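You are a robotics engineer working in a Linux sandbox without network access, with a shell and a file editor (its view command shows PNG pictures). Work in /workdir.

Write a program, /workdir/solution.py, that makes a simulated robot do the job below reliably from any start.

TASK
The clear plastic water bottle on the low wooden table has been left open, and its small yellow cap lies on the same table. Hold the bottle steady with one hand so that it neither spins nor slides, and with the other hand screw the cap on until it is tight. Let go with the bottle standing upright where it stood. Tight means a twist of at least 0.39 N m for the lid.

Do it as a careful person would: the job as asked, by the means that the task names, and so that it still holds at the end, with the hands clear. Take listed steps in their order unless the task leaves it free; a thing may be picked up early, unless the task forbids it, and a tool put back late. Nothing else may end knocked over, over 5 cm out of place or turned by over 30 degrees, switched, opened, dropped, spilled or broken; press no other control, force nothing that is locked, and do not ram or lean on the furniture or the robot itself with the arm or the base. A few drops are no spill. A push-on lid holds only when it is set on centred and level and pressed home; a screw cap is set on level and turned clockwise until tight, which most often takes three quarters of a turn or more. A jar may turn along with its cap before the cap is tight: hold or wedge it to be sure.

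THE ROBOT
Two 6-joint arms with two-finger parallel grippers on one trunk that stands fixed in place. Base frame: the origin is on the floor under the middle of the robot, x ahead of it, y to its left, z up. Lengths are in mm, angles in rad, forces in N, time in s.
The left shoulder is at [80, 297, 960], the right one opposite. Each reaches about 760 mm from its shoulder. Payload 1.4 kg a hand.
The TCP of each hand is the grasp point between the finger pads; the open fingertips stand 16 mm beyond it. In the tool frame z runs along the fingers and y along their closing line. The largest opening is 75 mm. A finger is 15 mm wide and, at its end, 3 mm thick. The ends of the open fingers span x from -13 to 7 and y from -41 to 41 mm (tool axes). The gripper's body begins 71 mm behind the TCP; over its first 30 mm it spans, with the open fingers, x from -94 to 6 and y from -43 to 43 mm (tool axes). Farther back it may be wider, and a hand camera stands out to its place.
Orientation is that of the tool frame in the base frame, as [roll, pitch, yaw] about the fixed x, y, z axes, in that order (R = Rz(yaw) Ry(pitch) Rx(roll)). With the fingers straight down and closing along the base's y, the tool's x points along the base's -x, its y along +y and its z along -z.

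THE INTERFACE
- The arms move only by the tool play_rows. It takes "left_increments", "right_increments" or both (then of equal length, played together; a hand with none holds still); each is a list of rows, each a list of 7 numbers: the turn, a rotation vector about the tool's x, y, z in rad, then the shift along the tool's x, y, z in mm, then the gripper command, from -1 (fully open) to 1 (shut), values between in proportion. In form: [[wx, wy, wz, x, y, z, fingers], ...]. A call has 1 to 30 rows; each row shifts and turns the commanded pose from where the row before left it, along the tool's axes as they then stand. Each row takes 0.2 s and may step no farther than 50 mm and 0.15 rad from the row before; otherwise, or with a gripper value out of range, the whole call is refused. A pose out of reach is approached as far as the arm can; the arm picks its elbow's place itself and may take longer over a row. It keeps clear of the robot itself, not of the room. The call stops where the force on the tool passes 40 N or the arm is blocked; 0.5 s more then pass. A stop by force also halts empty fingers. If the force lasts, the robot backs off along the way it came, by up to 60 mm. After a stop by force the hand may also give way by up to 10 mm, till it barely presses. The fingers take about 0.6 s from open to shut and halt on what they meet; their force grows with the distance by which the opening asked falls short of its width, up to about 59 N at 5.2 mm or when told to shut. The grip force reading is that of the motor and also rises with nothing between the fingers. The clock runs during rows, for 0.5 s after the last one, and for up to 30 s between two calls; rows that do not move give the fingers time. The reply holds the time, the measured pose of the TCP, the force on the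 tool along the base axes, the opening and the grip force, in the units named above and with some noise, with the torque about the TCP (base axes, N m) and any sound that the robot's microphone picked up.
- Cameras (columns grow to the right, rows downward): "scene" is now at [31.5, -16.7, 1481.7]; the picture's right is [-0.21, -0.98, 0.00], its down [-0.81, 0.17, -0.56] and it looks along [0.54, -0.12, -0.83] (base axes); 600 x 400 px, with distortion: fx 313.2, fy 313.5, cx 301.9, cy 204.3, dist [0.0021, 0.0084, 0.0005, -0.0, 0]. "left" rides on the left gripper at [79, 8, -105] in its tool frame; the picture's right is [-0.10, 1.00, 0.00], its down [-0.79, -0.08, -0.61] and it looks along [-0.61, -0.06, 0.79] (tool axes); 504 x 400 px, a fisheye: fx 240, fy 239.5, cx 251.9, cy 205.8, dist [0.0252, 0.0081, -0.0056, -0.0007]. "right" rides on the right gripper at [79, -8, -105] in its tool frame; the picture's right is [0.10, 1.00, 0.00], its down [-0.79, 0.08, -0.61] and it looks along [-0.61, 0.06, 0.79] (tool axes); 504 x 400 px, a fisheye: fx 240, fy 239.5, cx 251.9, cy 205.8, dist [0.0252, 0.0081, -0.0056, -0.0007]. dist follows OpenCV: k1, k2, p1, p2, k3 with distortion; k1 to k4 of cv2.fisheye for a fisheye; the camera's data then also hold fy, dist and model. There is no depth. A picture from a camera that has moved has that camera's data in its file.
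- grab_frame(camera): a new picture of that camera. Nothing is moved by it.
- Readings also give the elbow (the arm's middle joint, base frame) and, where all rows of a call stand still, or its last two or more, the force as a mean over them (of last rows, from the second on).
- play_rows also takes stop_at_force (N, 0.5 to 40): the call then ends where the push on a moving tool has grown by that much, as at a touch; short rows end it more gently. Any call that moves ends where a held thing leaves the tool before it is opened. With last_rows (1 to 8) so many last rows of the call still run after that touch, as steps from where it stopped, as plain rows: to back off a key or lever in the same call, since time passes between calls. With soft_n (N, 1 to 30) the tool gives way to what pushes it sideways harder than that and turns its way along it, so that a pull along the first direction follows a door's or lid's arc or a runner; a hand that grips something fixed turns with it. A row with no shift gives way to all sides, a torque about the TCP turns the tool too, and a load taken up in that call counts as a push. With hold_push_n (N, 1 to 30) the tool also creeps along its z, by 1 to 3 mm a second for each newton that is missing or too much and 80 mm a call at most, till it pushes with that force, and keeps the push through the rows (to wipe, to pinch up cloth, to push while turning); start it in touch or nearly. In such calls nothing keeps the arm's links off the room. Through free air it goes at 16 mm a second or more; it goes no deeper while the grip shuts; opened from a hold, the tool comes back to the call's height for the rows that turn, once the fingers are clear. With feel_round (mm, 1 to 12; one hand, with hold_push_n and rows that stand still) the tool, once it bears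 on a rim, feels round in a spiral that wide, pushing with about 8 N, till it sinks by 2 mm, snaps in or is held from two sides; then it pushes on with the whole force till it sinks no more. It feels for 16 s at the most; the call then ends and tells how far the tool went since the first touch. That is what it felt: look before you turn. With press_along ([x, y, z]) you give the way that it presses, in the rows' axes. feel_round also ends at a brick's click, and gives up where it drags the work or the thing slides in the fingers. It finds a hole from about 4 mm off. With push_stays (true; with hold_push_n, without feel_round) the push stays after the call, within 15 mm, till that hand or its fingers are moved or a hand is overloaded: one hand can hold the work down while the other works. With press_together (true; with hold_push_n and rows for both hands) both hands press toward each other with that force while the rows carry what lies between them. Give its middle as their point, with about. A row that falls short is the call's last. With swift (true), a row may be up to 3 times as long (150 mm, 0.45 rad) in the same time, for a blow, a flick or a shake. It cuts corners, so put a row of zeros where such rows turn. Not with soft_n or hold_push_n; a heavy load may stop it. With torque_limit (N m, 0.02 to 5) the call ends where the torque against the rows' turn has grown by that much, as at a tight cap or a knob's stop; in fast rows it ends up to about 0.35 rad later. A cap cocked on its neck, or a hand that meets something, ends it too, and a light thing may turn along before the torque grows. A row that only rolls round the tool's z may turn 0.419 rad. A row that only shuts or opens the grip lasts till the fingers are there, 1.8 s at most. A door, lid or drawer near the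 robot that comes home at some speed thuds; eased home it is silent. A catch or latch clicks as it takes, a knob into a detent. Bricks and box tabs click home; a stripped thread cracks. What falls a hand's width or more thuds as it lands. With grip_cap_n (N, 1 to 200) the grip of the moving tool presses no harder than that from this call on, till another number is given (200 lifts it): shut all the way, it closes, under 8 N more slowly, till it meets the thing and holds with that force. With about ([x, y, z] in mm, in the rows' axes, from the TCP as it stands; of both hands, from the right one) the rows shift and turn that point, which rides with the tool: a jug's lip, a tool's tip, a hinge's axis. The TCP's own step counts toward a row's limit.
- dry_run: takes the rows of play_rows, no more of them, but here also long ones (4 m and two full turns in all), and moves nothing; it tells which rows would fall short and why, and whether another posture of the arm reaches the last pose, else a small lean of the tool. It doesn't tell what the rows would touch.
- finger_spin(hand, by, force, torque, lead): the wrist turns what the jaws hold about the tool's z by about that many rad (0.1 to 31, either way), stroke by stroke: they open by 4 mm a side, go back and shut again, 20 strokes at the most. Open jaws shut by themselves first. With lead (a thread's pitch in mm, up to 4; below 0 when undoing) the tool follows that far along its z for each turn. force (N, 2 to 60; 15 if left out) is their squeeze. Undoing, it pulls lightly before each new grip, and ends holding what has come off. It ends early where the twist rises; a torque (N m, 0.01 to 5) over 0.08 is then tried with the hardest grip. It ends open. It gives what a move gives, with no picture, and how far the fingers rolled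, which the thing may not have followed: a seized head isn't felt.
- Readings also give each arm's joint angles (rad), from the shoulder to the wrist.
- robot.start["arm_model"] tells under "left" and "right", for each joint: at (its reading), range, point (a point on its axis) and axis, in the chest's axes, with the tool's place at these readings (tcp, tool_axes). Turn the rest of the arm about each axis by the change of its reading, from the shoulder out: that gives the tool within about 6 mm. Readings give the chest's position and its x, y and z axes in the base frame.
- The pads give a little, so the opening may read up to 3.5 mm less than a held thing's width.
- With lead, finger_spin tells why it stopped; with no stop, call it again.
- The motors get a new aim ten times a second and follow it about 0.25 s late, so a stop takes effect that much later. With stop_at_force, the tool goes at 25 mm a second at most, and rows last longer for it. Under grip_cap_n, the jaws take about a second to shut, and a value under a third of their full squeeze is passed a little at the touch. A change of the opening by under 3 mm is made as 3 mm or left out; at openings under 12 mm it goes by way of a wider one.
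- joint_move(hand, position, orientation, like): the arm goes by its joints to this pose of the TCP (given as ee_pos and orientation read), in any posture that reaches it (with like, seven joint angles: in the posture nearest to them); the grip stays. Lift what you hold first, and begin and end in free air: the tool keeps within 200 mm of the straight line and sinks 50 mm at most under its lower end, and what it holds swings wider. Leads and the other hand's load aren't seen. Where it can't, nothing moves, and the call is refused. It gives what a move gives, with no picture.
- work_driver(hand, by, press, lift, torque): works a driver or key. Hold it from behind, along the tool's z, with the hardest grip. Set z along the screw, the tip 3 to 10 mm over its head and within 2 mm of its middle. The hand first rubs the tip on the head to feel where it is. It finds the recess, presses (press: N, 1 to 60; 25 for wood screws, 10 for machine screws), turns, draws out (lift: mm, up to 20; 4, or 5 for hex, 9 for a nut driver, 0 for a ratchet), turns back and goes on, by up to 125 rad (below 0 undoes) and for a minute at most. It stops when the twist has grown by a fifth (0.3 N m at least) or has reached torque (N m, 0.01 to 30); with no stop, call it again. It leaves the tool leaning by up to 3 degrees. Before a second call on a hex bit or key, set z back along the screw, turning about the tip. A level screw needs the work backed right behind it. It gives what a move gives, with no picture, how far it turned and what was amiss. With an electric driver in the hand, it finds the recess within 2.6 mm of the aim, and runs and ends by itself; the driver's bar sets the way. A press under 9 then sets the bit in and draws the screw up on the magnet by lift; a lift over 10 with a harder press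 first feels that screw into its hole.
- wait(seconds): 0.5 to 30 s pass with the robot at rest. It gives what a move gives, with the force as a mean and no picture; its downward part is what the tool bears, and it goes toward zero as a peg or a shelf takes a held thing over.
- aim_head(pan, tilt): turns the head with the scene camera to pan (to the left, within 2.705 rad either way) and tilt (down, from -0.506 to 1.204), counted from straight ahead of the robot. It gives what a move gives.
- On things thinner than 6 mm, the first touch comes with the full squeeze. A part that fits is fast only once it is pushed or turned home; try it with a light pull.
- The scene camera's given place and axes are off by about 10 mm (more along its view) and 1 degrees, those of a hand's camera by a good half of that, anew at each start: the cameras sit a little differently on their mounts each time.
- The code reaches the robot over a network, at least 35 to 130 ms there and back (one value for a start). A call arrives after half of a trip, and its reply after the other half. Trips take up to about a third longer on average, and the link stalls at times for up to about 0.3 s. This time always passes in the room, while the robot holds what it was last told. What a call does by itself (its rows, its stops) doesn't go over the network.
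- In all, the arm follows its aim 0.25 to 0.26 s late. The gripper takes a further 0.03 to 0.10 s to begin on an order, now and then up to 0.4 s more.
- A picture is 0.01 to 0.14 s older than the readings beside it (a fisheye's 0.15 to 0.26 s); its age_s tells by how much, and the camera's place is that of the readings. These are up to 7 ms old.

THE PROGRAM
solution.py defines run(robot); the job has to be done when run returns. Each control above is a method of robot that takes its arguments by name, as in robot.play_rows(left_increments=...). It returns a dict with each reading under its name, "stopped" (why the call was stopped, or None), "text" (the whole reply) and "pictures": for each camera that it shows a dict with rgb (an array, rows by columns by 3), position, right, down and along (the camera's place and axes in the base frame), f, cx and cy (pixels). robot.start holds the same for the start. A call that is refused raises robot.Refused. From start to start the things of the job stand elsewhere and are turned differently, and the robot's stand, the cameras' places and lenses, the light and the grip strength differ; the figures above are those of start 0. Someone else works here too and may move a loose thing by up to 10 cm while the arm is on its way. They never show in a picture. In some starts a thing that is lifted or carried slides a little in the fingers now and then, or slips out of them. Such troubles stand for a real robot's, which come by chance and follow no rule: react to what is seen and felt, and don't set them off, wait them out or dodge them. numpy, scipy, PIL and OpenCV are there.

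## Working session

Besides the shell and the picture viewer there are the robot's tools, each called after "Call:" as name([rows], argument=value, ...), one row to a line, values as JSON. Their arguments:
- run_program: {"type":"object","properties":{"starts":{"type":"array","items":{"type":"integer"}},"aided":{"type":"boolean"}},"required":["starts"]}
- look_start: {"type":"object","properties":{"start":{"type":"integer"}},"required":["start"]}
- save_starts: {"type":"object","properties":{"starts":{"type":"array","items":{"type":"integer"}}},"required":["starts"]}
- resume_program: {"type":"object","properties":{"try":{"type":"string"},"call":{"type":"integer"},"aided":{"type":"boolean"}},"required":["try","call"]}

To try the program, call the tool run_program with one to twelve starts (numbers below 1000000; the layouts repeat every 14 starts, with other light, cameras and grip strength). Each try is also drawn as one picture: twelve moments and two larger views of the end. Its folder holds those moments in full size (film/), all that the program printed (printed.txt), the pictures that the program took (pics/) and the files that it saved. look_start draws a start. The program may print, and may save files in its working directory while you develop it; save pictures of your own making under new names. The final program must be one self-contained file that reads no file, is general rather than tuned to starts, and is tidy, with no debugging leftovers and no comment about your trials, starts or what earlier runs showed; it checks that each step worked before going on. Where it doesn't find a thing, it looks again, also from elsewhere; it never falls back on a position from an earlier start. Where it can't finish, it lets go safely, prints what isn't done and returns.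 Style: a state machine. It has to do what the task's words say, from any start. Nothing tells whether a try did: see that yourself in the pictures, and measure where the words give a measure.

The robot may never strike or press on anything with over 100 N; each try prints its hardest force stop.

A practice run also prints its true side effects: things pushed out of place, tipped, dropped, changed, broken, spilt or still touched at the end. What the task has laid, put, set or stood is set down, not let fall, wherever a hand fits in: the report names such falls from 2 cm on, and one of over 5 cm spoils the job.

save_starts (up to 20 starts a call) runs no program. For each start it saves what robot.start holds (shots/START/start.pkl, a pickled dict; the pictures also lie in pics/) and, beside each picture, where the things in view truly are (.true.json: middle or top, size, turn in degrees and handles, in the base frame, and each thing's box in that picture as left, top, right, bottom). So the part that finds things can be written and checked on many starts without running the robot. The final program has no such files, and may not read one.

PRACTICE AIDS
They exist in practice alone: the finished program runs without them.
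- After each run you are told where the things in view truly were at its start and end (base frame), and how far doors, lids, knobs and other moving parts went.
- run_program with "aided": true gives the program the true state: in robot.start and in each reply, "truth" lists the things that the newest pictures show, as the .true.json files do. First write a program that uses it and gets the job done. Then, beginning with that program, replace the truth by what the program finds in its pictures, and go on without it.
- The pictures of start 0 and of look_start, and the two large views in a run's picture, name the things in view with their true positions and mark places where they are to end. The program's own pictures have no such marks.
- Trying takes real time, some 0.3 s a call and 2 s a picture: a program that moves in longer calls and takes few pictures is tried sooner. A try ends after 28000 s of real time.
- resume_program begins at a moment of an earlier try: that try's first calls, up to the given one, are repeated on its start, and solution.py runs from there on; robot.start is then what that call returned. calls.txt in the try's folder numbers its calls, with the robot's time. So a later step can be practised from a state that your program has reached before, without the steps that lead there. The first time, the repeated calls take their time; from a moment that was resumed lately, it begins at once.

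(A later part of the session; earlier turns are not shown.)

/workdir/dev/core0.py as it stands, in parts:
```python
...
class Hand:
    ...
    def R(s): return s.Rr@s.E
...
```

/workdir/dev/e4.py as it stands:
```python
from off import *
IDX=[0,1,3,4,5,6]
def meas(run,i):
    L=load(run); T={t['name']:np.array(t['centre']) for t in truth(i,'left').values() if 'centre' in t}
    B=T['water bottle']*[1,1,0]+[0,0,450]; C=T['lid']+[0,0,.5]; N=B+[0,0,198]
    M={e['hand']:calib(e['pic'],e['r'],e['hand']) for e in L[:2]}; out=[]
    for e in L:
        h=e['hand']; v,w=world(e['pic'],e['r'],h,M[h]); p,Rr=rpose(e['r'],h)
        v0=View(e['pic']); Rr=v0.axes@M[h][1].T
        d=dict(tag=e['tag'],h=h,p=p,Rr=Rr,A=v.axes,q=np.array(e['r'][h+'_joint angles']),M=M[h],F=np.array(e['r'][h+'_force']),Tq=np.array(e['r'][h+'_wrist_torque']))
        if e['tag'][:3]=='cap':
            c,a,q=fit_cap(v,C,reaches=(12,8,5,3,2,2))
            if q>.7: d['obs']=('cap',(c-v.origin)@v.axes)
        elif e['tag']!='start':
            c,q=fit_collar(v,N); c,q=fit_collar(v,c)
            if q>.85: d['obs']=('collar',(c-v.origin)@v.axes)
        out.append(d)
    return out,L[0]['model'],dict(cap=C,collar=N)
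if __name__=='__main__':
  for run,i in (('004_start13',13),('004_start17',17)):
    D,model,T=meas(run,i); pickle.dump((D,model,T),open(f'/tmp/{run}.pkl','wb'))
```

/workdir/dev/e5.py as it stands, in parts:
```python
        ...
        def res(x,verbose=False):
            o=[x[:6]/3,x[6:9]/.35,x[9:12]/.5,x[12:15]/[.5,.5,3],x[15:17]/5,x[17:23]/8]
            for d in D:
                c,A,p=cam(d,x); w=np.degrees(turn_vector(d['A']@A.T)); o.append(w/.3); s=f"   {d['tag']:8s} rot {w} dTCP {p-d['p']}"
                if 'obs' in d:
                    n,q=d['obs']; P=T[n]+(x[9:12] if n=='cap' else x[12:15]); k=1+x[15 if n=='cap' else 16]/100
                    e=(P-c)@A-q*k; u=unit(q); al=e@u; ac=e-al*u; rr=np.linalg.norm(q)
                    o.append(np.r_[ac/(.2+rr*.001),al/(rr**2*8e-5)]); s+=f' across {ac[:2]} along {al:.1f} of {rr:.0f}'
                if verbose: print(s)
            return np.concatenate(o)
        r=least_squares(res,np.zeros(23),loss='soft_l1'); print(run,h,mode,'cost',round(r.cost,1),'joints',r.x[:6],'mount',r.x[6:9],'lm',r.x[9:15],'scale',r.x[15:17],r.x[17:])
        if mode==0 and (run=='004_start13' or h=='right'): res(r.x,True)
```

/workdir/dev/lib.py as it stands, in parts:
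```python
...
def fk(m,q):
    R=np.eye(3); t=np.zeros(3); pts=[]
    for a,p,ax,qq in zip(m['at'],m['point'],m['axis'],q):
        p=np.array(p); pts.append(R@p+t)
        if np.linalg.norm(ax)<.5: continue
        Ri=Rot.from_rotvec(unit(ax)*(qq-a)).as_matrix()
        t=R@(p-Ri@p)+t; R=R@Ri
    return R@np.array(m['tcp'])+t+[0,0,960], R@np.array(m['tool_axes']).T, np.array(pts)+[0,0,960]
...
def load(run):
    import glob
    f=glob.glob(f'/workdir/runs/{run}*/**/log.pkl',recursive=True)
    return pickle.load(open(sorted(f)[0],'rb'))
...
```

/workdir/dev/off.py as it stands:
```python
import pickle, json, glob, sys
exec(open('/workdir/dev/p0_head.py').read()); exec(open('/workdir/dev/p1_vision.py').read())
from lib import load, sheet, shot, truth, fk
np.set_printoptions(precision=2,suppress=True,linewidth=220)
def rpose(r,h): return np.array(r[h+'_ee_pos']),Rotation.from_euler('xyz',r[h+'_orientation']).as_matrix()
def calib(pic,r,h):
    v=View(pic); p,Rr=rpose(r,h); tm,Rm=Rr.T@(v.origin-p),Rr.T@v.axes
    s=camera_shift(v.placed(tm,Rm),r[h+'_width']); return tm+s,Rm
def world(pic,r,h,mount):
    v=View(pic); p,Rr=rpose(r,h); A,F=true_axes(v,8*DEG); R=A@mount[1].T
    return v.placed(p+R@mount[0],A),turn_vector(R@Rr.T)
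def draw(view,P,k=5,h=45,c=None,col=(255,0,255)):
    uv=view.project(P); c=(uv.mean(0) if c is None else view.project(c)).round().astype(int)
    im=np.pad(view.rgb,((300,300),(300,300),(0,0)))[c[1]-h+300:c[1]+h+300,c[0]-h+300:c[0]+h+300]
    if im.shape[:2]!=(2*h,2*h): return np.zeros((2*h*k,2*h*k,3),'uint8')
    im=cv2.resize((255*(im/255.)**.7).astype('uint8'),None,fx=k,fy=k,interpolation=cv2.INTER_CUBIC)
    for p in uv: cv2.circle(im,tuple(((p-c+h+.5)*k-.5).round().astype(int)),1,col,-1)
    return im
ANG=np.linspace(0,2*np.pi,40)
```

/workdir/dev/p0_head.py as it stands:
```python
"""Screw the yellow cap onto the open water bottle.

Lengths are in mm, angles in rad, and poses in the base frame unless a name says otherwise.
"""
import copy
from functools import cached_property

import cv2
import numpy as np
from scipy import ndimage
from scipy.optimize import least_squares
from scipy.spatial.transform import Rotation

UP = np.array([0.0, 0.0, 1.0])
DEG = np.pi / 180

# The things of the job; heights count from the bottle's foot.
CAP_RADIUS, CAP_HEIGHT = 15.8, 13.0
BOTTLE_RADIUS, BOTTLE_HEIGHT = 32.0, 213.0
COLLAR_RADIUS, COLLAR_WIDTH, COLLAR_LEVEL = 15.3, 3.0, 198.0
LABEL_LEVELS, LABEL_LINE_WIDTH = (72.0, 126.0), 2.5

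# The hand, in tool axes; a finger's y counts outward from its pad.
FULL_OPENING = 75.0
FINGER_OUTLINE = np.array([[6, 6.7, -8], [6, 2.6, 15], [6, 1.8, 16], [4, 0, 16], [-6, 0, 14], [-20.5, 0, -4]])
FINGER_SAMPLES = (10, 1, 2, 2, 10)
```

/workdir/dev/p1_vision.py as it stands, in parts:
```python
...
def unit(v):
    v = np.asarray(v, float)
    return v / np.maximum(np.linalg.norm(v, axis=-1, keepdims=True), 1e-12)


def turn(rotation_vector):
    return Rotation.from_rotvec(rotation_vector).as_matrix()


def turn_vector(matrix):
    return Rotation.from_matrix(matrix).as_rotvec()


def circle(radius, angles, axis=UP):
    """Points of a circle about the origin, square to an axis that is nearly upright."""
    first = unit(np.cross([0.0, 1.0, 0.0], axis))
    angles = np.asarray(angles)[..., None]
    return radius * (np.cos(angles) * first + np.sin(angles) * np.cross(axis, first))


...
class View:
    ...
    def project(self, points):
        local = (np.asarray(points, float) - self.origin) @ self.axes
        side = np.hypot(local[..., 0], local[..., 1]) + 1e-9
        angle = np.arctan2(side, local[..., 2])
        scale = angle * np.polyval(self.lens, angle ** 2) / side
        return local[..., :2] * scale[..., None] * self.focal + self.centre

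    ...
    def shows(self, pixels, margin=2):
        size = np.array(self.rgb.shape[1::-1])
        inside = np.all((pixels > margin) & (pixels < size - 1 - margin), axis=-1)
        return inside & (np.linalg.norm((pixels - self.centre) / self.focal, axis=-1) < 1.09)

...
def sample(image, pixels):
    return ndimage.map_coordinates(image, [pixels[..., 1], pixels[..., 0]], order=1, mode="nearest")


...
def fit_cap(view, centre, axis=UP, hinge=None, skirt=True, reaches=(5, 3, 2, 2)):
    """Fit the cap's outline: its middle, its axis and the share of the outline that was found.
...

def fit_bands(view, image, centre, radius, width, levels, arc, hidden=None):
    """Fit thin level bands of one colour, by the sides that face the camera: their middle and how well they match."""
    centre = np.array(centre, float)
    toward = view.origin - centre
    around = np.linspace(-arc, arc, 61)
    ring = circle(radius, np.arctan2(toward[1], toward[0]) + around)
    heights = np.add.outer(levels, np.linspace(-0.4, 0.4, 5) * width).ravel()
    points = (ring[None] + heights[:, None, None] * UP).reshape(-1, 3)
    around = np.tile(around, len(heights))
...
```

View /tmp/a.png

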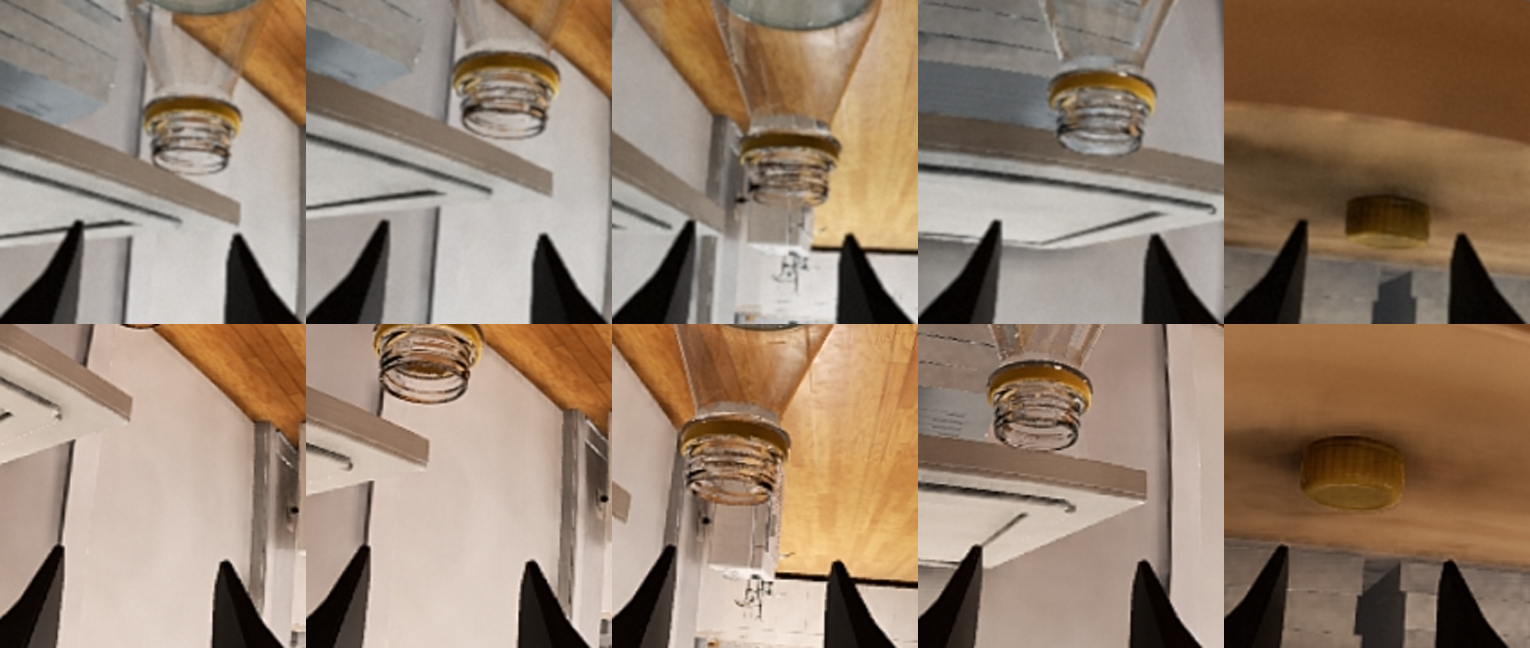

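```bash
cd /workdir/dev; python3 - <<'EOF'
s=open('p1_vision.py').read()
s=s[:s.index('def fit_bands')]+'''def thin_parts(image, size):
    size = int(size) // 2 * 2 + 5
    return cv2.morphologyEx(image, cv2.MORPH_TOPHAT, cv2.getStructuringElement(cv2.MORPH_ELLIPSE, (size, size)))


def collar_scores(view, centres):
    """How much like the bottle's yellow collar the view looks at each of these places (0 to 1)."""
    toward = view.origin - centres
    thin = thin_parts(view.yellow, 2 * COLLAR_WIDTH * view.focal[0] / np.median(np.linalg.norm(toward, axis=1)))
    thin = np.tanh(thin / 0.12) * ~view.on_hand
    ring = circle(1.0, np.arctan2(toward[:, 1], toward[:, 0])[:, None] + np.linspace(-95, 95, 15) * DEG)
    pixels = view.project(centres[:, None] + COLLAR_RADIUS * ring)
    below = view.project(centres[:, None] + (COLLAR_RADIUS + 3) * ring - 3.5 * UP)
    above = view.project(centres[:, None] + (COLLAR_RADIUS - 3) * ring + 4.5 * UP)
    ridge = sample(thin, pixels) - 0.5 * (sample(thin, below) + sample(thin, above))
    return (ridge * view.shows(pixels)).mean(1)


def around_ray(view, point, across, deep):
    """Trial places about a point: close together across the line of sight, and more sparsely along it."""
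    ray = unit(point - view.origin)
    side = unit(np.cross(ray, view.axes[:, 1]))
    step = np.linalg.norm(point - view.origin) / view.focal[0]
    near = np.arange(-across, across + step, 1.3 * step)
    trials = np.stack(np.meshgrid(near, near, np.linspace(-deep, deep, 7)), -1).reshape(-1, 3)
    return point + trials @ np.array([side, np.cross(ray, side), ray])


def fit_collar(view, centre, hidden=None):
    """Fit the side of the collar that faces the camera: its middle, and how well it matches (0 to 1)."""
    centre = np.array(centre, float)
    toward = view.origin - centre
    around = np.repeat(np.linspace(-105, 105, 61) * DEG, 5)
    ring = circle(1.0, np.arctan2(toward[1], toward[0]) + around)
    points = COLLAR_RADIUS * ring + np.tile(np.linspace(-0.4, 0.4, 5) * COLLAR_WIDTH, 61)[:, None] * UP
    facing = np.abs((ring * unit(toward - points)).sum(1)) + 0.15
    shadings = facing * np.array([np.ones_like(around), np.sin(around), np.cos(around), np.sin(2 * around)])
    _, green, blue = cv2.split(view.colours)
    image = FEATURE(view, green, blue)
    thin = thin_parts(image, 3 * COLLAR_WIDTH * view.focal[0] / np.linalg.norm(toward))
    match = 0.0
    for _ in range(2):
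        pixels = view.project(centre + points)
        if not view.shows(pixels).all():
            return centre, 0.0
        mask = np.zeros(thin.shape, np.uint8)
        mask[tuple(pixels.round().astype(int).T[::-1])] = 1
        mask = cv2.dilate(mask, cv2.getStructuringElement(cv2.MORPH_ELLIPSE, (9, 9))) > 0
        rows, columns = np.nonzero(mask if hidden is None else mask & ~hidden)
        if len(rows) < 50:
            return centre, 0.0
        seen = thin[rows, columns] / (thin[rows, columns].std() + 1e-6)
        xs, ys = np.arange(columns.min(), columns.max() + 1), np.arange(rows.min(), rows.max() + 1)

        def misses(x):
            at = view.project(centre + x[:3] + points)
            in_x, in_y = (np.exp(-0.5 * ((grid - at[:, [i]]) / x[3]) ** 2) for i, grid in enumerate((xs, ys)))
            drawn = ((in_y.T * shadings[:, None]) @ in_x)[:, rows - ys[0], columns - xs[0]]
            basis = np.c_[drawn.T, np.ones(len(seen))]
            return basis @ np.linalg.lstsq(basis, seen, rcond=None)[0] - seen

        fit = least_squares(misses, [0, 0, 0, 1.1], bounds=([-15, -15, -15, 0.5], [15, 15, 15, 2.0]),
                            loss="soft_l1", f_scale=0.4, xtol=1e-3, ftol=1e-4, max_nfev=25)
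        centre, match = centre + fit.x[:3], 1 - float(np.mean(fit.fun ** 2))
    return centre, match


def seek_collar(view, guess, across=20.0, deep=15.0):
    trials = around_ray(view, guess, across, deep)
    return fit_collar(view, trials[collar_scores(view, trials).argmax()])


def cap_scores(view, centres):
    """How much like the cap, lying level, the view looks at each of these places (0 to 1)."""
    toward = unit(view.origin - centres)[:, None]
    side = unit(np.cross(UP, toward))
    angles = np.linspace(0, 2 * np.pi, 16, endpoint=False)[:, None]
    outward = np.cos(angles) * side + np.sin(angles) * np.cross(toward, side)
    rim = CAP_RADIUS * unit(outward * [1, 1, 0]) + CAP_HEIGHT / 2 * np.sign(outward[..., 2:].round(3)) * UP
    middles, pixels = view.project(centres)[:, None], view.project(centres[:, None] + rim)
    step = 2 * unit(pixels - middles)
    outside = sample(view.yellow, pixels + step)
    inside = np.minimum(sample(view.yellow, pixels - step), sample(view.yellow, (pixels + middles) / 2))
    return (np.tanh((inside - outside) / 0.2) * view.shows(pixels)).mean(1)


def seek_cap(view, guess, across=20.0, deep=15.0):
    trials = around_ray(view, guess, across, deep)
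    centre, _, match = fit_cap(view, trials[cap_scores(view, trials).argmax()], reaches=(3, 2, 2))
    return centre, match


'''
s+="FEATURE=lambda v,g,b:g-b\n"
open('p1_vision.py','w').write(s)
s=open('e4.py').read()
s=s.replace("c,a,q=fit_cap(v,C,reaches=(12,8,5,3,2,2))","c,q=seek_cap(v,C)").replace("c,q=fit_collar(v,N); c,q=fit_collar(v,c)","c,q=seek_collar(v,N)").replace("q>.85","q>.6")
s=s.replace("        out.append(d)","        d['qual']=q if 'obs' in d else 0; out.append(d)")
open('e4.py','w').write(s)
s=open('e5.py').read()
s=s.replace("e=(P-c)@A-q*k","e=(P-c)@(turn(x[23]*w*DEG)@A)-q*k").replace("np.zeros(23)","np.zeros(24)").replace("along {al:.1f} of {rr:.0f}","along {al:.1f} of {rr:.0f} q{d[\"qual\"]:.2f}").replace("mode==0 and (run=='004_start13' or h=='right')","mode==1 and (run=='004_start13' or h=='right')").replace("rot {w} dTCP {p-d['p']}","dTCP {p-d['p']}").replace("x[17:23]/8]","x[17:20]/.1,x[20:23]/8]")
open('e5.py','w').write(s)
EOF
python3 e4.py; python3 e5.py
```

```text
004_start13 right 0 cost 91.2 joints [ 0.17 -0.27 -0.64  2.54  2.11 -1.87] mount [-0.1   0.11 -0.06] lm [-0.29 -2.56 -0.38 -0.66  0.66  5.78] scale [-2.88 -3.  ] [0.   0.   0.   0.   0.   0.   1.04]
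004_start13 right 1 cost 75.6 joints [ 0.52 -0.33  1.42  0.81  2.02 -1.51] mount [ 0.19 -0.16 -0.15] lm [-0.   -1.19 -0.02 -0.02  0.98  0.96] scale [-3.56 -4.37] [ 0.    0.01  0.   10.58  4.62 -0.31  0.56]
   start    dTCP [ 0.59 -3.52 -2.82]
   cap0     dTCP [ 2.76 -7.27 -0.56] across [-0.72  0.02] along -3.5 of 325 q0.88
   cap1     dTCP [ 2.08 -5.72 -1.07] across [0.1  0.36] along -2.3 of 228 q0.96
   cap2     dTCP [ 1.   -4.34 -2.46] across [ 1.29 -0.24] along 0.4 of 174 q0.74
   cap3     dTCP [ 1.21 -4.23 -2.24] across [0.08 0.85] along -0.4 of 147 q0.99
   cap4     dTCP [ 1.8  -4.76 -1.64] across [-0.72 -0.39] along 0.8 of 166 q0.96
   cap5     dTCP [ 1.42 -4.19 -2.32] across [0.75 0.1 ] along 0.4 of 137 q0.96
   cap6     dTCP [ 2.09 -5.73 -0.78] across [-1.1  -0.98] along -2.0 of 231 q0.91
   cap7     dTCP [ 2.92 -7.88 -2.3 ] across [1.1  0.26] along 3.3 of 373 q0.81
   side     dTCP [ 3.42 -5.48 -6.54] across [0.33 0.52] along -22.4 of 321 q0.95
   neck0    dTCP [ 4.11 -4.3  -7.61] across [-0.38 -0.38] along 5.0 of 172 q0.89
   neck1    dTCP [ 3.9  -4.59 -6.78] across [-0.67 -0.13] along 2.8 of 148 q0.86
   neck2    dTCP [ 3.85 -5.12 -6.04] across [-0.47 -0.72] along -7.5 of 191 q0.79
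   neck3    dTCP [ 4.07 -4.3  -7.13] across [-0.47  0.01] along 2.0 of 139 q0.83
   neck4    dTCP [ 4.   -3.56 -7.2 ] across [1.1  1.19] along -1.1 of 145 q0.82
   neck5    dTCP [ 3.94 -2.41 -7.64] across [1.36 2.  ] along -10.0 of 155 q0.60
   neck6    dTCP [ 3.89 -3.63 -6.99] across [-0.98 -0.39] along -2.5 of 151 q0.72
   neck7    dTCP [ 3.97 -4.59 -6.66] across [-0.53 -0.69] along -0.0 of 142 q0.89
   neck8    dTCP [ 3.81 -5.49 -5.92] across [-0.03 -0.66] along -0.8 of 145 q0.91
   neck9    dTCP [ 3.66 -5.92 -5.19] across [-0.06  0.07] along 2.8 of 136 q0.92
   neck10   dTCP [ 3.79 -5.42 -6.02] across [1.86 0.39] along 0.1 of 141 q0.88
   neck11   dTCP [ 3.89 -4.51 -6.74] across [1.3  0.52] along -0.2 of 144 q0.83
   neck12   dTCP [ 3.96 -4.52 -7.05] across [ 0.18 -0.44] along 2.2 of 156 q0.89
   neck13   dTCP [ 3.91 -4.59 -6.73] across [0.1  0.46] along -0.6 of 149 q0.78
004_start13 left 0 cost 17.4 joints [-0.06 -1.22  2.16 -3.   -0.19  3.63] mount [-0.06 -0.58 -0.04] lm [ 0.    0.    0.    0.01 -0.08  2.76] scale [ 0.   -8.72] [0.   0.   0.   0.   0.   0.   0.42]
004_start13 left 1 cost 16.3 joints [ 0.43 -1.34  1.85 -3.   -0.25  4.17] mount [-0.35 -0.31 -0.03] lm [-0.   -0.    0.    0.01 -0.01  0.47] scale [-0.   -8.48] [ 0.   -0.   -0.   -1.9   3.9  -3.58  0.58]
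   start    dTCP [ 0.68 -4.24 -4.1 ]
   high     dTCP [-5.03 -0.61  6.32] across [ 0.13 -0.07] along 3.9 of 314 q0.99
   bottle0  dTCP [-2.91 -0.45  7.89] across [-1.04  0.07] along -8.4 of 318 q0.98
   bottle1  dTCP [-0.67 -0.35  8.42] across [0.29 0.07] along 5.3 of 325 q0.99
   bottle2  dTCP [-1.   -1.15  9.17] across [0.08 1.08] along 4.1 of 292 q0.94
   bottle3  dTCP [-1.79 -1.03  9.12] across [1.21 0.05] along -1.7 of 286 q0.97
   bottle4  dTCP [-1.66 -1.81  9.51] across [-1.13 -0.49] along -9.5 of 267 q0.72
   bottle5  dTCP [-0.37 -0.4   8.59] across [ 0.01 -0.23] along 0.5 of 335 q0.97
004_start17 right 0 cost 127.6 joints [ 1.02 -0.84  3.6  -6.09  1.8  -1.74] mount [ 0.27 -0.35 -0.1 ] lm [ 0.33 -0.37 -0.82  6.31  2.68 -4.47] scale [-4.56 -1.35] [0.  0.  0.  0.  0.  0.  2.7]
004_start17 right 1 cost 79.7 joints [ 0.42  0.71 -0.22 -4.27  1.79 -2.15] mount [-0.33 -0.02 -0.08] lm [ 0.08 -1.65 -0.1  -0.05  1.96  5.4 ] scale [-0.62 -0.38] [  0.     0.01  -0.01 -17.92  -1.55   7.89   1.74]
   start    dTCP [-2.69  6.29  1.31]
   cap0     dTCP [-7.    4.18 12.93] across [1.53 0.36] along 1.4 of 312 q0.84
   cap1     dTCP [-7.48  2.66 13.08] across [-0.51 -0.32] along -2.6 of 229 q0.82
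   cap2     dTCP [-7.12  2.01 12.67] across [ 0.72 -0.01] along 5.1 of 175 q0.89
   cap3     dTCP [-7.29  1.65 12.32] across [0.11 0.77] along -1.3 of 154 q0.89
   cap4     dTCP [-7.87  1.68 12.83] across [-1.17 -0.35] along 0.9 of 163 q0.81
   cap5     dTCP [-7.9   1.48 12.7 ] across [ 0.1  -0.01] along -0.2 of 139 q0.93
   cap6     dTCP [-6.93  2.59 12.48] across [-0.28  0.55] along -5.4 of 233 q0.91
   cap7     dTCP [-6.47  4.96 13.55] across [ 2.03 -1.91] along 10.1 of 370 q0.90
   side     dTCP [-6.44  6.48 13.85] across [-0.79  0.39] along -37.1 of 322 q0.89
   neck0    dTCP [-7.39  6.98 12.15] across [-0.23 -0.05] along 1.9 of 169 q0.91
   neck1    dTCP [-7.59  6.67 11.91] across [0.76 0.34] along -1.7 of 148 q0.78
   neck2    dTCP [-7.35  6.46 12.04] across [-0.05  0.07] along -8.7 of 183 q0.82
   neck3    dTCP [-8.03  6.3  12.68] across [ 0.57 -0.21] along 1.1 of 136 q0.84
   neck4    dTCP [-6.89  6.78 11.07] across [0.1  0.58] along -0.6 of 137 q0.76
   neck5    dTCP [-6.26  7.22  9.13]
   neck6    dTCP [-6.69  6.7  10.44] across [-2.31 -0.15] along -3.1 of 142 q0.70
   neck7    dTCP [-7.9   6.26 12.37] across [-1.76 -0.11] along 0.5 of 133 q0.83
   neck8    dTCP [-8.81  6.2  12.64] across [-1.53 -0.09] along 1.7 of 138 q0.85
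   neck9    dTCP [-9.73  6.41 12.05] across [-0.42  0.32] along 3.2 of 140 q0.88
   neck10   dTCP [-8.9   6.41 12.11] across [1.05 0.03] along -1.6 of 143 q0.80
   neck11   dTCP [-7.8   6.48 12.06] across [-0.09  0.02] along -0.5 of 138 q0.82
   neck12   dTCP [-7.7   6.63 12.49] across [ 0.97 -0.5 ] along 2.7 of 153 q0.87
   neck13   dTCP [-7.73  6.5  12.13] across [ 0.58 -0.11] along 0.2 of 140 q0.81
004_start17 left 0 cost 25.3 joints [ 0.15 -0.78 -2.51  6.39  0.05  1.22] mount [ 0.38 -0.24 -0.06] lm [-0.    0.    0.   -0.12  0.02  7.53] scale [-0.   -1.12] [ 0.    0.    0.    0.    0.    0.   -0.19]
004_start17 left 1 cost 20.3 joints [ 0.13 -0.5   0.93  2.75 -0.1   1.17] mount [ 0.29 -0.22 -0.03] lm [-0.   -0.    0.   -0.03  0.    0.45] scale [ 0.   -3.17] [ 0.    0.    0.   18.17 -0.02 -3.47  0.21]
```

```bash
cd /workdir/dev; cat > e6.py <<'EOF'
from off import *
IDX=[0,1,3,4,5,6]
for run in ('004_start13','004_start17'):
  DD,model,T=pickle.load(open(f'/tmp/{run}.pkl','rb'))
  h='right'; D=[d for d in DD if d['h']==h]; m=model[h]
  for name,frac,tool,pj in (('none',0,.01,[.5,.7,.7,3,3,3]),('joint',1,.01,[.5,.7,.7,3,3,3]),('wrist',1,.01,[.1,.1,.1,3,3,3]),('half',.5,.01,[.1,.1,.1,3,3,3]),('tool',0,10,[.5,.7,.7,3,3,3]),('both',1,10,[.5,.7,.7,3,3,3])):
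        def cam(d,x):
            q=d['q'].copy(); p0,R0,_=fk(m,q); q[IDX]+=x[:6]*DEG; p1,R1,_=fk(m,q)
            dR=R1@R0.T; R=dR@d['Rr']; p=d['p']+(p1-p0)*frac+R@x[17:20]
            Rm=turn(x[6:9]*DEG); return p+R@Rm@d['M'][0],R@Rm@d['M'][1],p
        def res(x,rep=None):
            o=[x[:6]/pj,x[6:9]/.35,x[9:15]/30,x[15:17]/3,x[17:20]/tool]
            for d in D:
                c,A,p=cam(d,x); w=np.degrees(turn_vector(d['A']@A.T)); o.append(w/.25)
                if 'obs' in d and d['qual']>.74:
                    n,q=d['obs']; P=T[n]+(x[9:12] if n=='cap' else x[12:15]); k=1+x[15 if n=='cap' else 16]/100
                    e=(P-c)@A-q*k; u=unit(q); al=e@u; ac=e-al*u; rr=np.linalg.norm(q)
                    o.append(np.r_[ac/(.4+rr*.003),al/(rr**2*1.5e-4)])
                    if rep is not None and n=='collar': rep.append(ac[:2])
            return np.concatenate(o)
        r=least_squares(res,np.zeros(20),loss='soft_l1'); rep=[]; res(r.x,rep)
        print(run,f'{name:6s} cost {r.cost:5.1f} joints',r.x[:6],'lm',r.x[9:15].round(1),'scale',r.x[15:17],'tool',r.x[17:],'rms',np.sqrt((np.array(rep)**2).mean(0)))
EOF
python3 e6.py
```

```text
004_start13 none   cost  30.0 joints [ 0.22  0.08  0.08  1.69  2.08 -1.87] lm [-3.8  3.5  2.6 -2.4  7.6  6.5] scale [-4.67 -2.12] tool [-0.  0.  0.] rms [0.9  0.57]
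004_start13 joint  cost  26.4 joints [ 0.36 -0.09  0.82  1.11  2.05 -1.77] lm [-8.8 -6.2 -0.6 -7.3 -2.8  1. ] scale [-3.5  -3.18] tool [0. 0. 0.] rms [0.88 0.58]
004_start13 wrist  cost  28.0 joints [ 0.06  0.    0.02  1.86  1.99 -1.96] lm [-5.6 -6.3 -1.4 -3.2 -2.6  2.1] scale [-3.56 -2.87] tool [ 0.  0. -0.] rms [0.89 0.56]
004_start13 half   cost  28.7 joints [ 0.04  0.    0.01  1.86  2.03 -1.98] lm [-4.6 -1.5  0.6 -2.7  2.4  4.3] scale [-4.11 -2.49] tool [0. 0. 0.] rms [0.89 0.54]
004_start13 tool   cost  29.5 joints [ 0.21  0.08  0.08  1.69  2.08 -1.87] lm [-3.7  5.4 -3.  -3.4  9.1  1.1] scale [-4.67 -2.44] tool [3.76 1.86 4.21] rms [0.85 0.54]
004_start13 both   cost  26.1 joints [ 0.36 -0.07  0.84  1.07  2.05 -1.77] lm [-9.7 -5.7 -6.5 -7.9 -2.4 -5.1] scale [-3.46 -3.02] tool [4.59 0.69 3.62] rms [0.84 0.6 ]
004_start17 none   cost  38.5 joints [ 0.28 -0.13 -0.13 -3.73  1.78 -2.29] lm [  6.9  -4.3 -13.5   7.   -5.7  -5.5] scale [-0.74 -1.57] tool [-0. -0.  0.] rms [1.52 0.99]
004_start17 joint  cost  37.3 joints [ 0.43  0.3   0.1  -4.35  1.76 -2.21] lm [18.3 -0.  -6.5 18.2  3.6  0.6] scale [-0.55 -0.46] tool [-0. -0.  0.] rms [1.37 0.8 ]
004_start17 wrist  cost  38.6 joints [ 0.05  0.02  0.01 -3.92  1.72 -2.46] lm [20.3 -2.4 -4.6 21.5  0.7  3.2] scale [-0.92 -0.53] tool [-0. -0.  0.] rms [1.48 0.94]
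004_start17 half   cost  37.8 joints [ 0.03  0.01 -0.   -3.95  1.73 -2.48] lm [13.7 -3.4 -8.9 14.5 -2.6 -1. ] scale [-0.86 -1.04] tool [-0. -0.  0.] rms [1.5  0.96]
004_start17 tool   cost  37.0 joints [ 0.29 -0.13 -0.13 -3.74  1.8  -2.28] lm [  9.4  -7.  -11.5   9.9  -6.8  -3. ] scale [-0.76 -2.26] tool [-2.94 -2.89  0.29] rms [1.46 0.91]
004_start17 both   cost  36.0 joints [ 0.45  0.24  0.17 -4.39  1.78 -2.18] lm [21.5 -1.  -2.3 20.2  4.   5.6] scale [-0.65 -1.46] tool [-4.99 -1.35 -0.41] rms [1.28 0.77]
```

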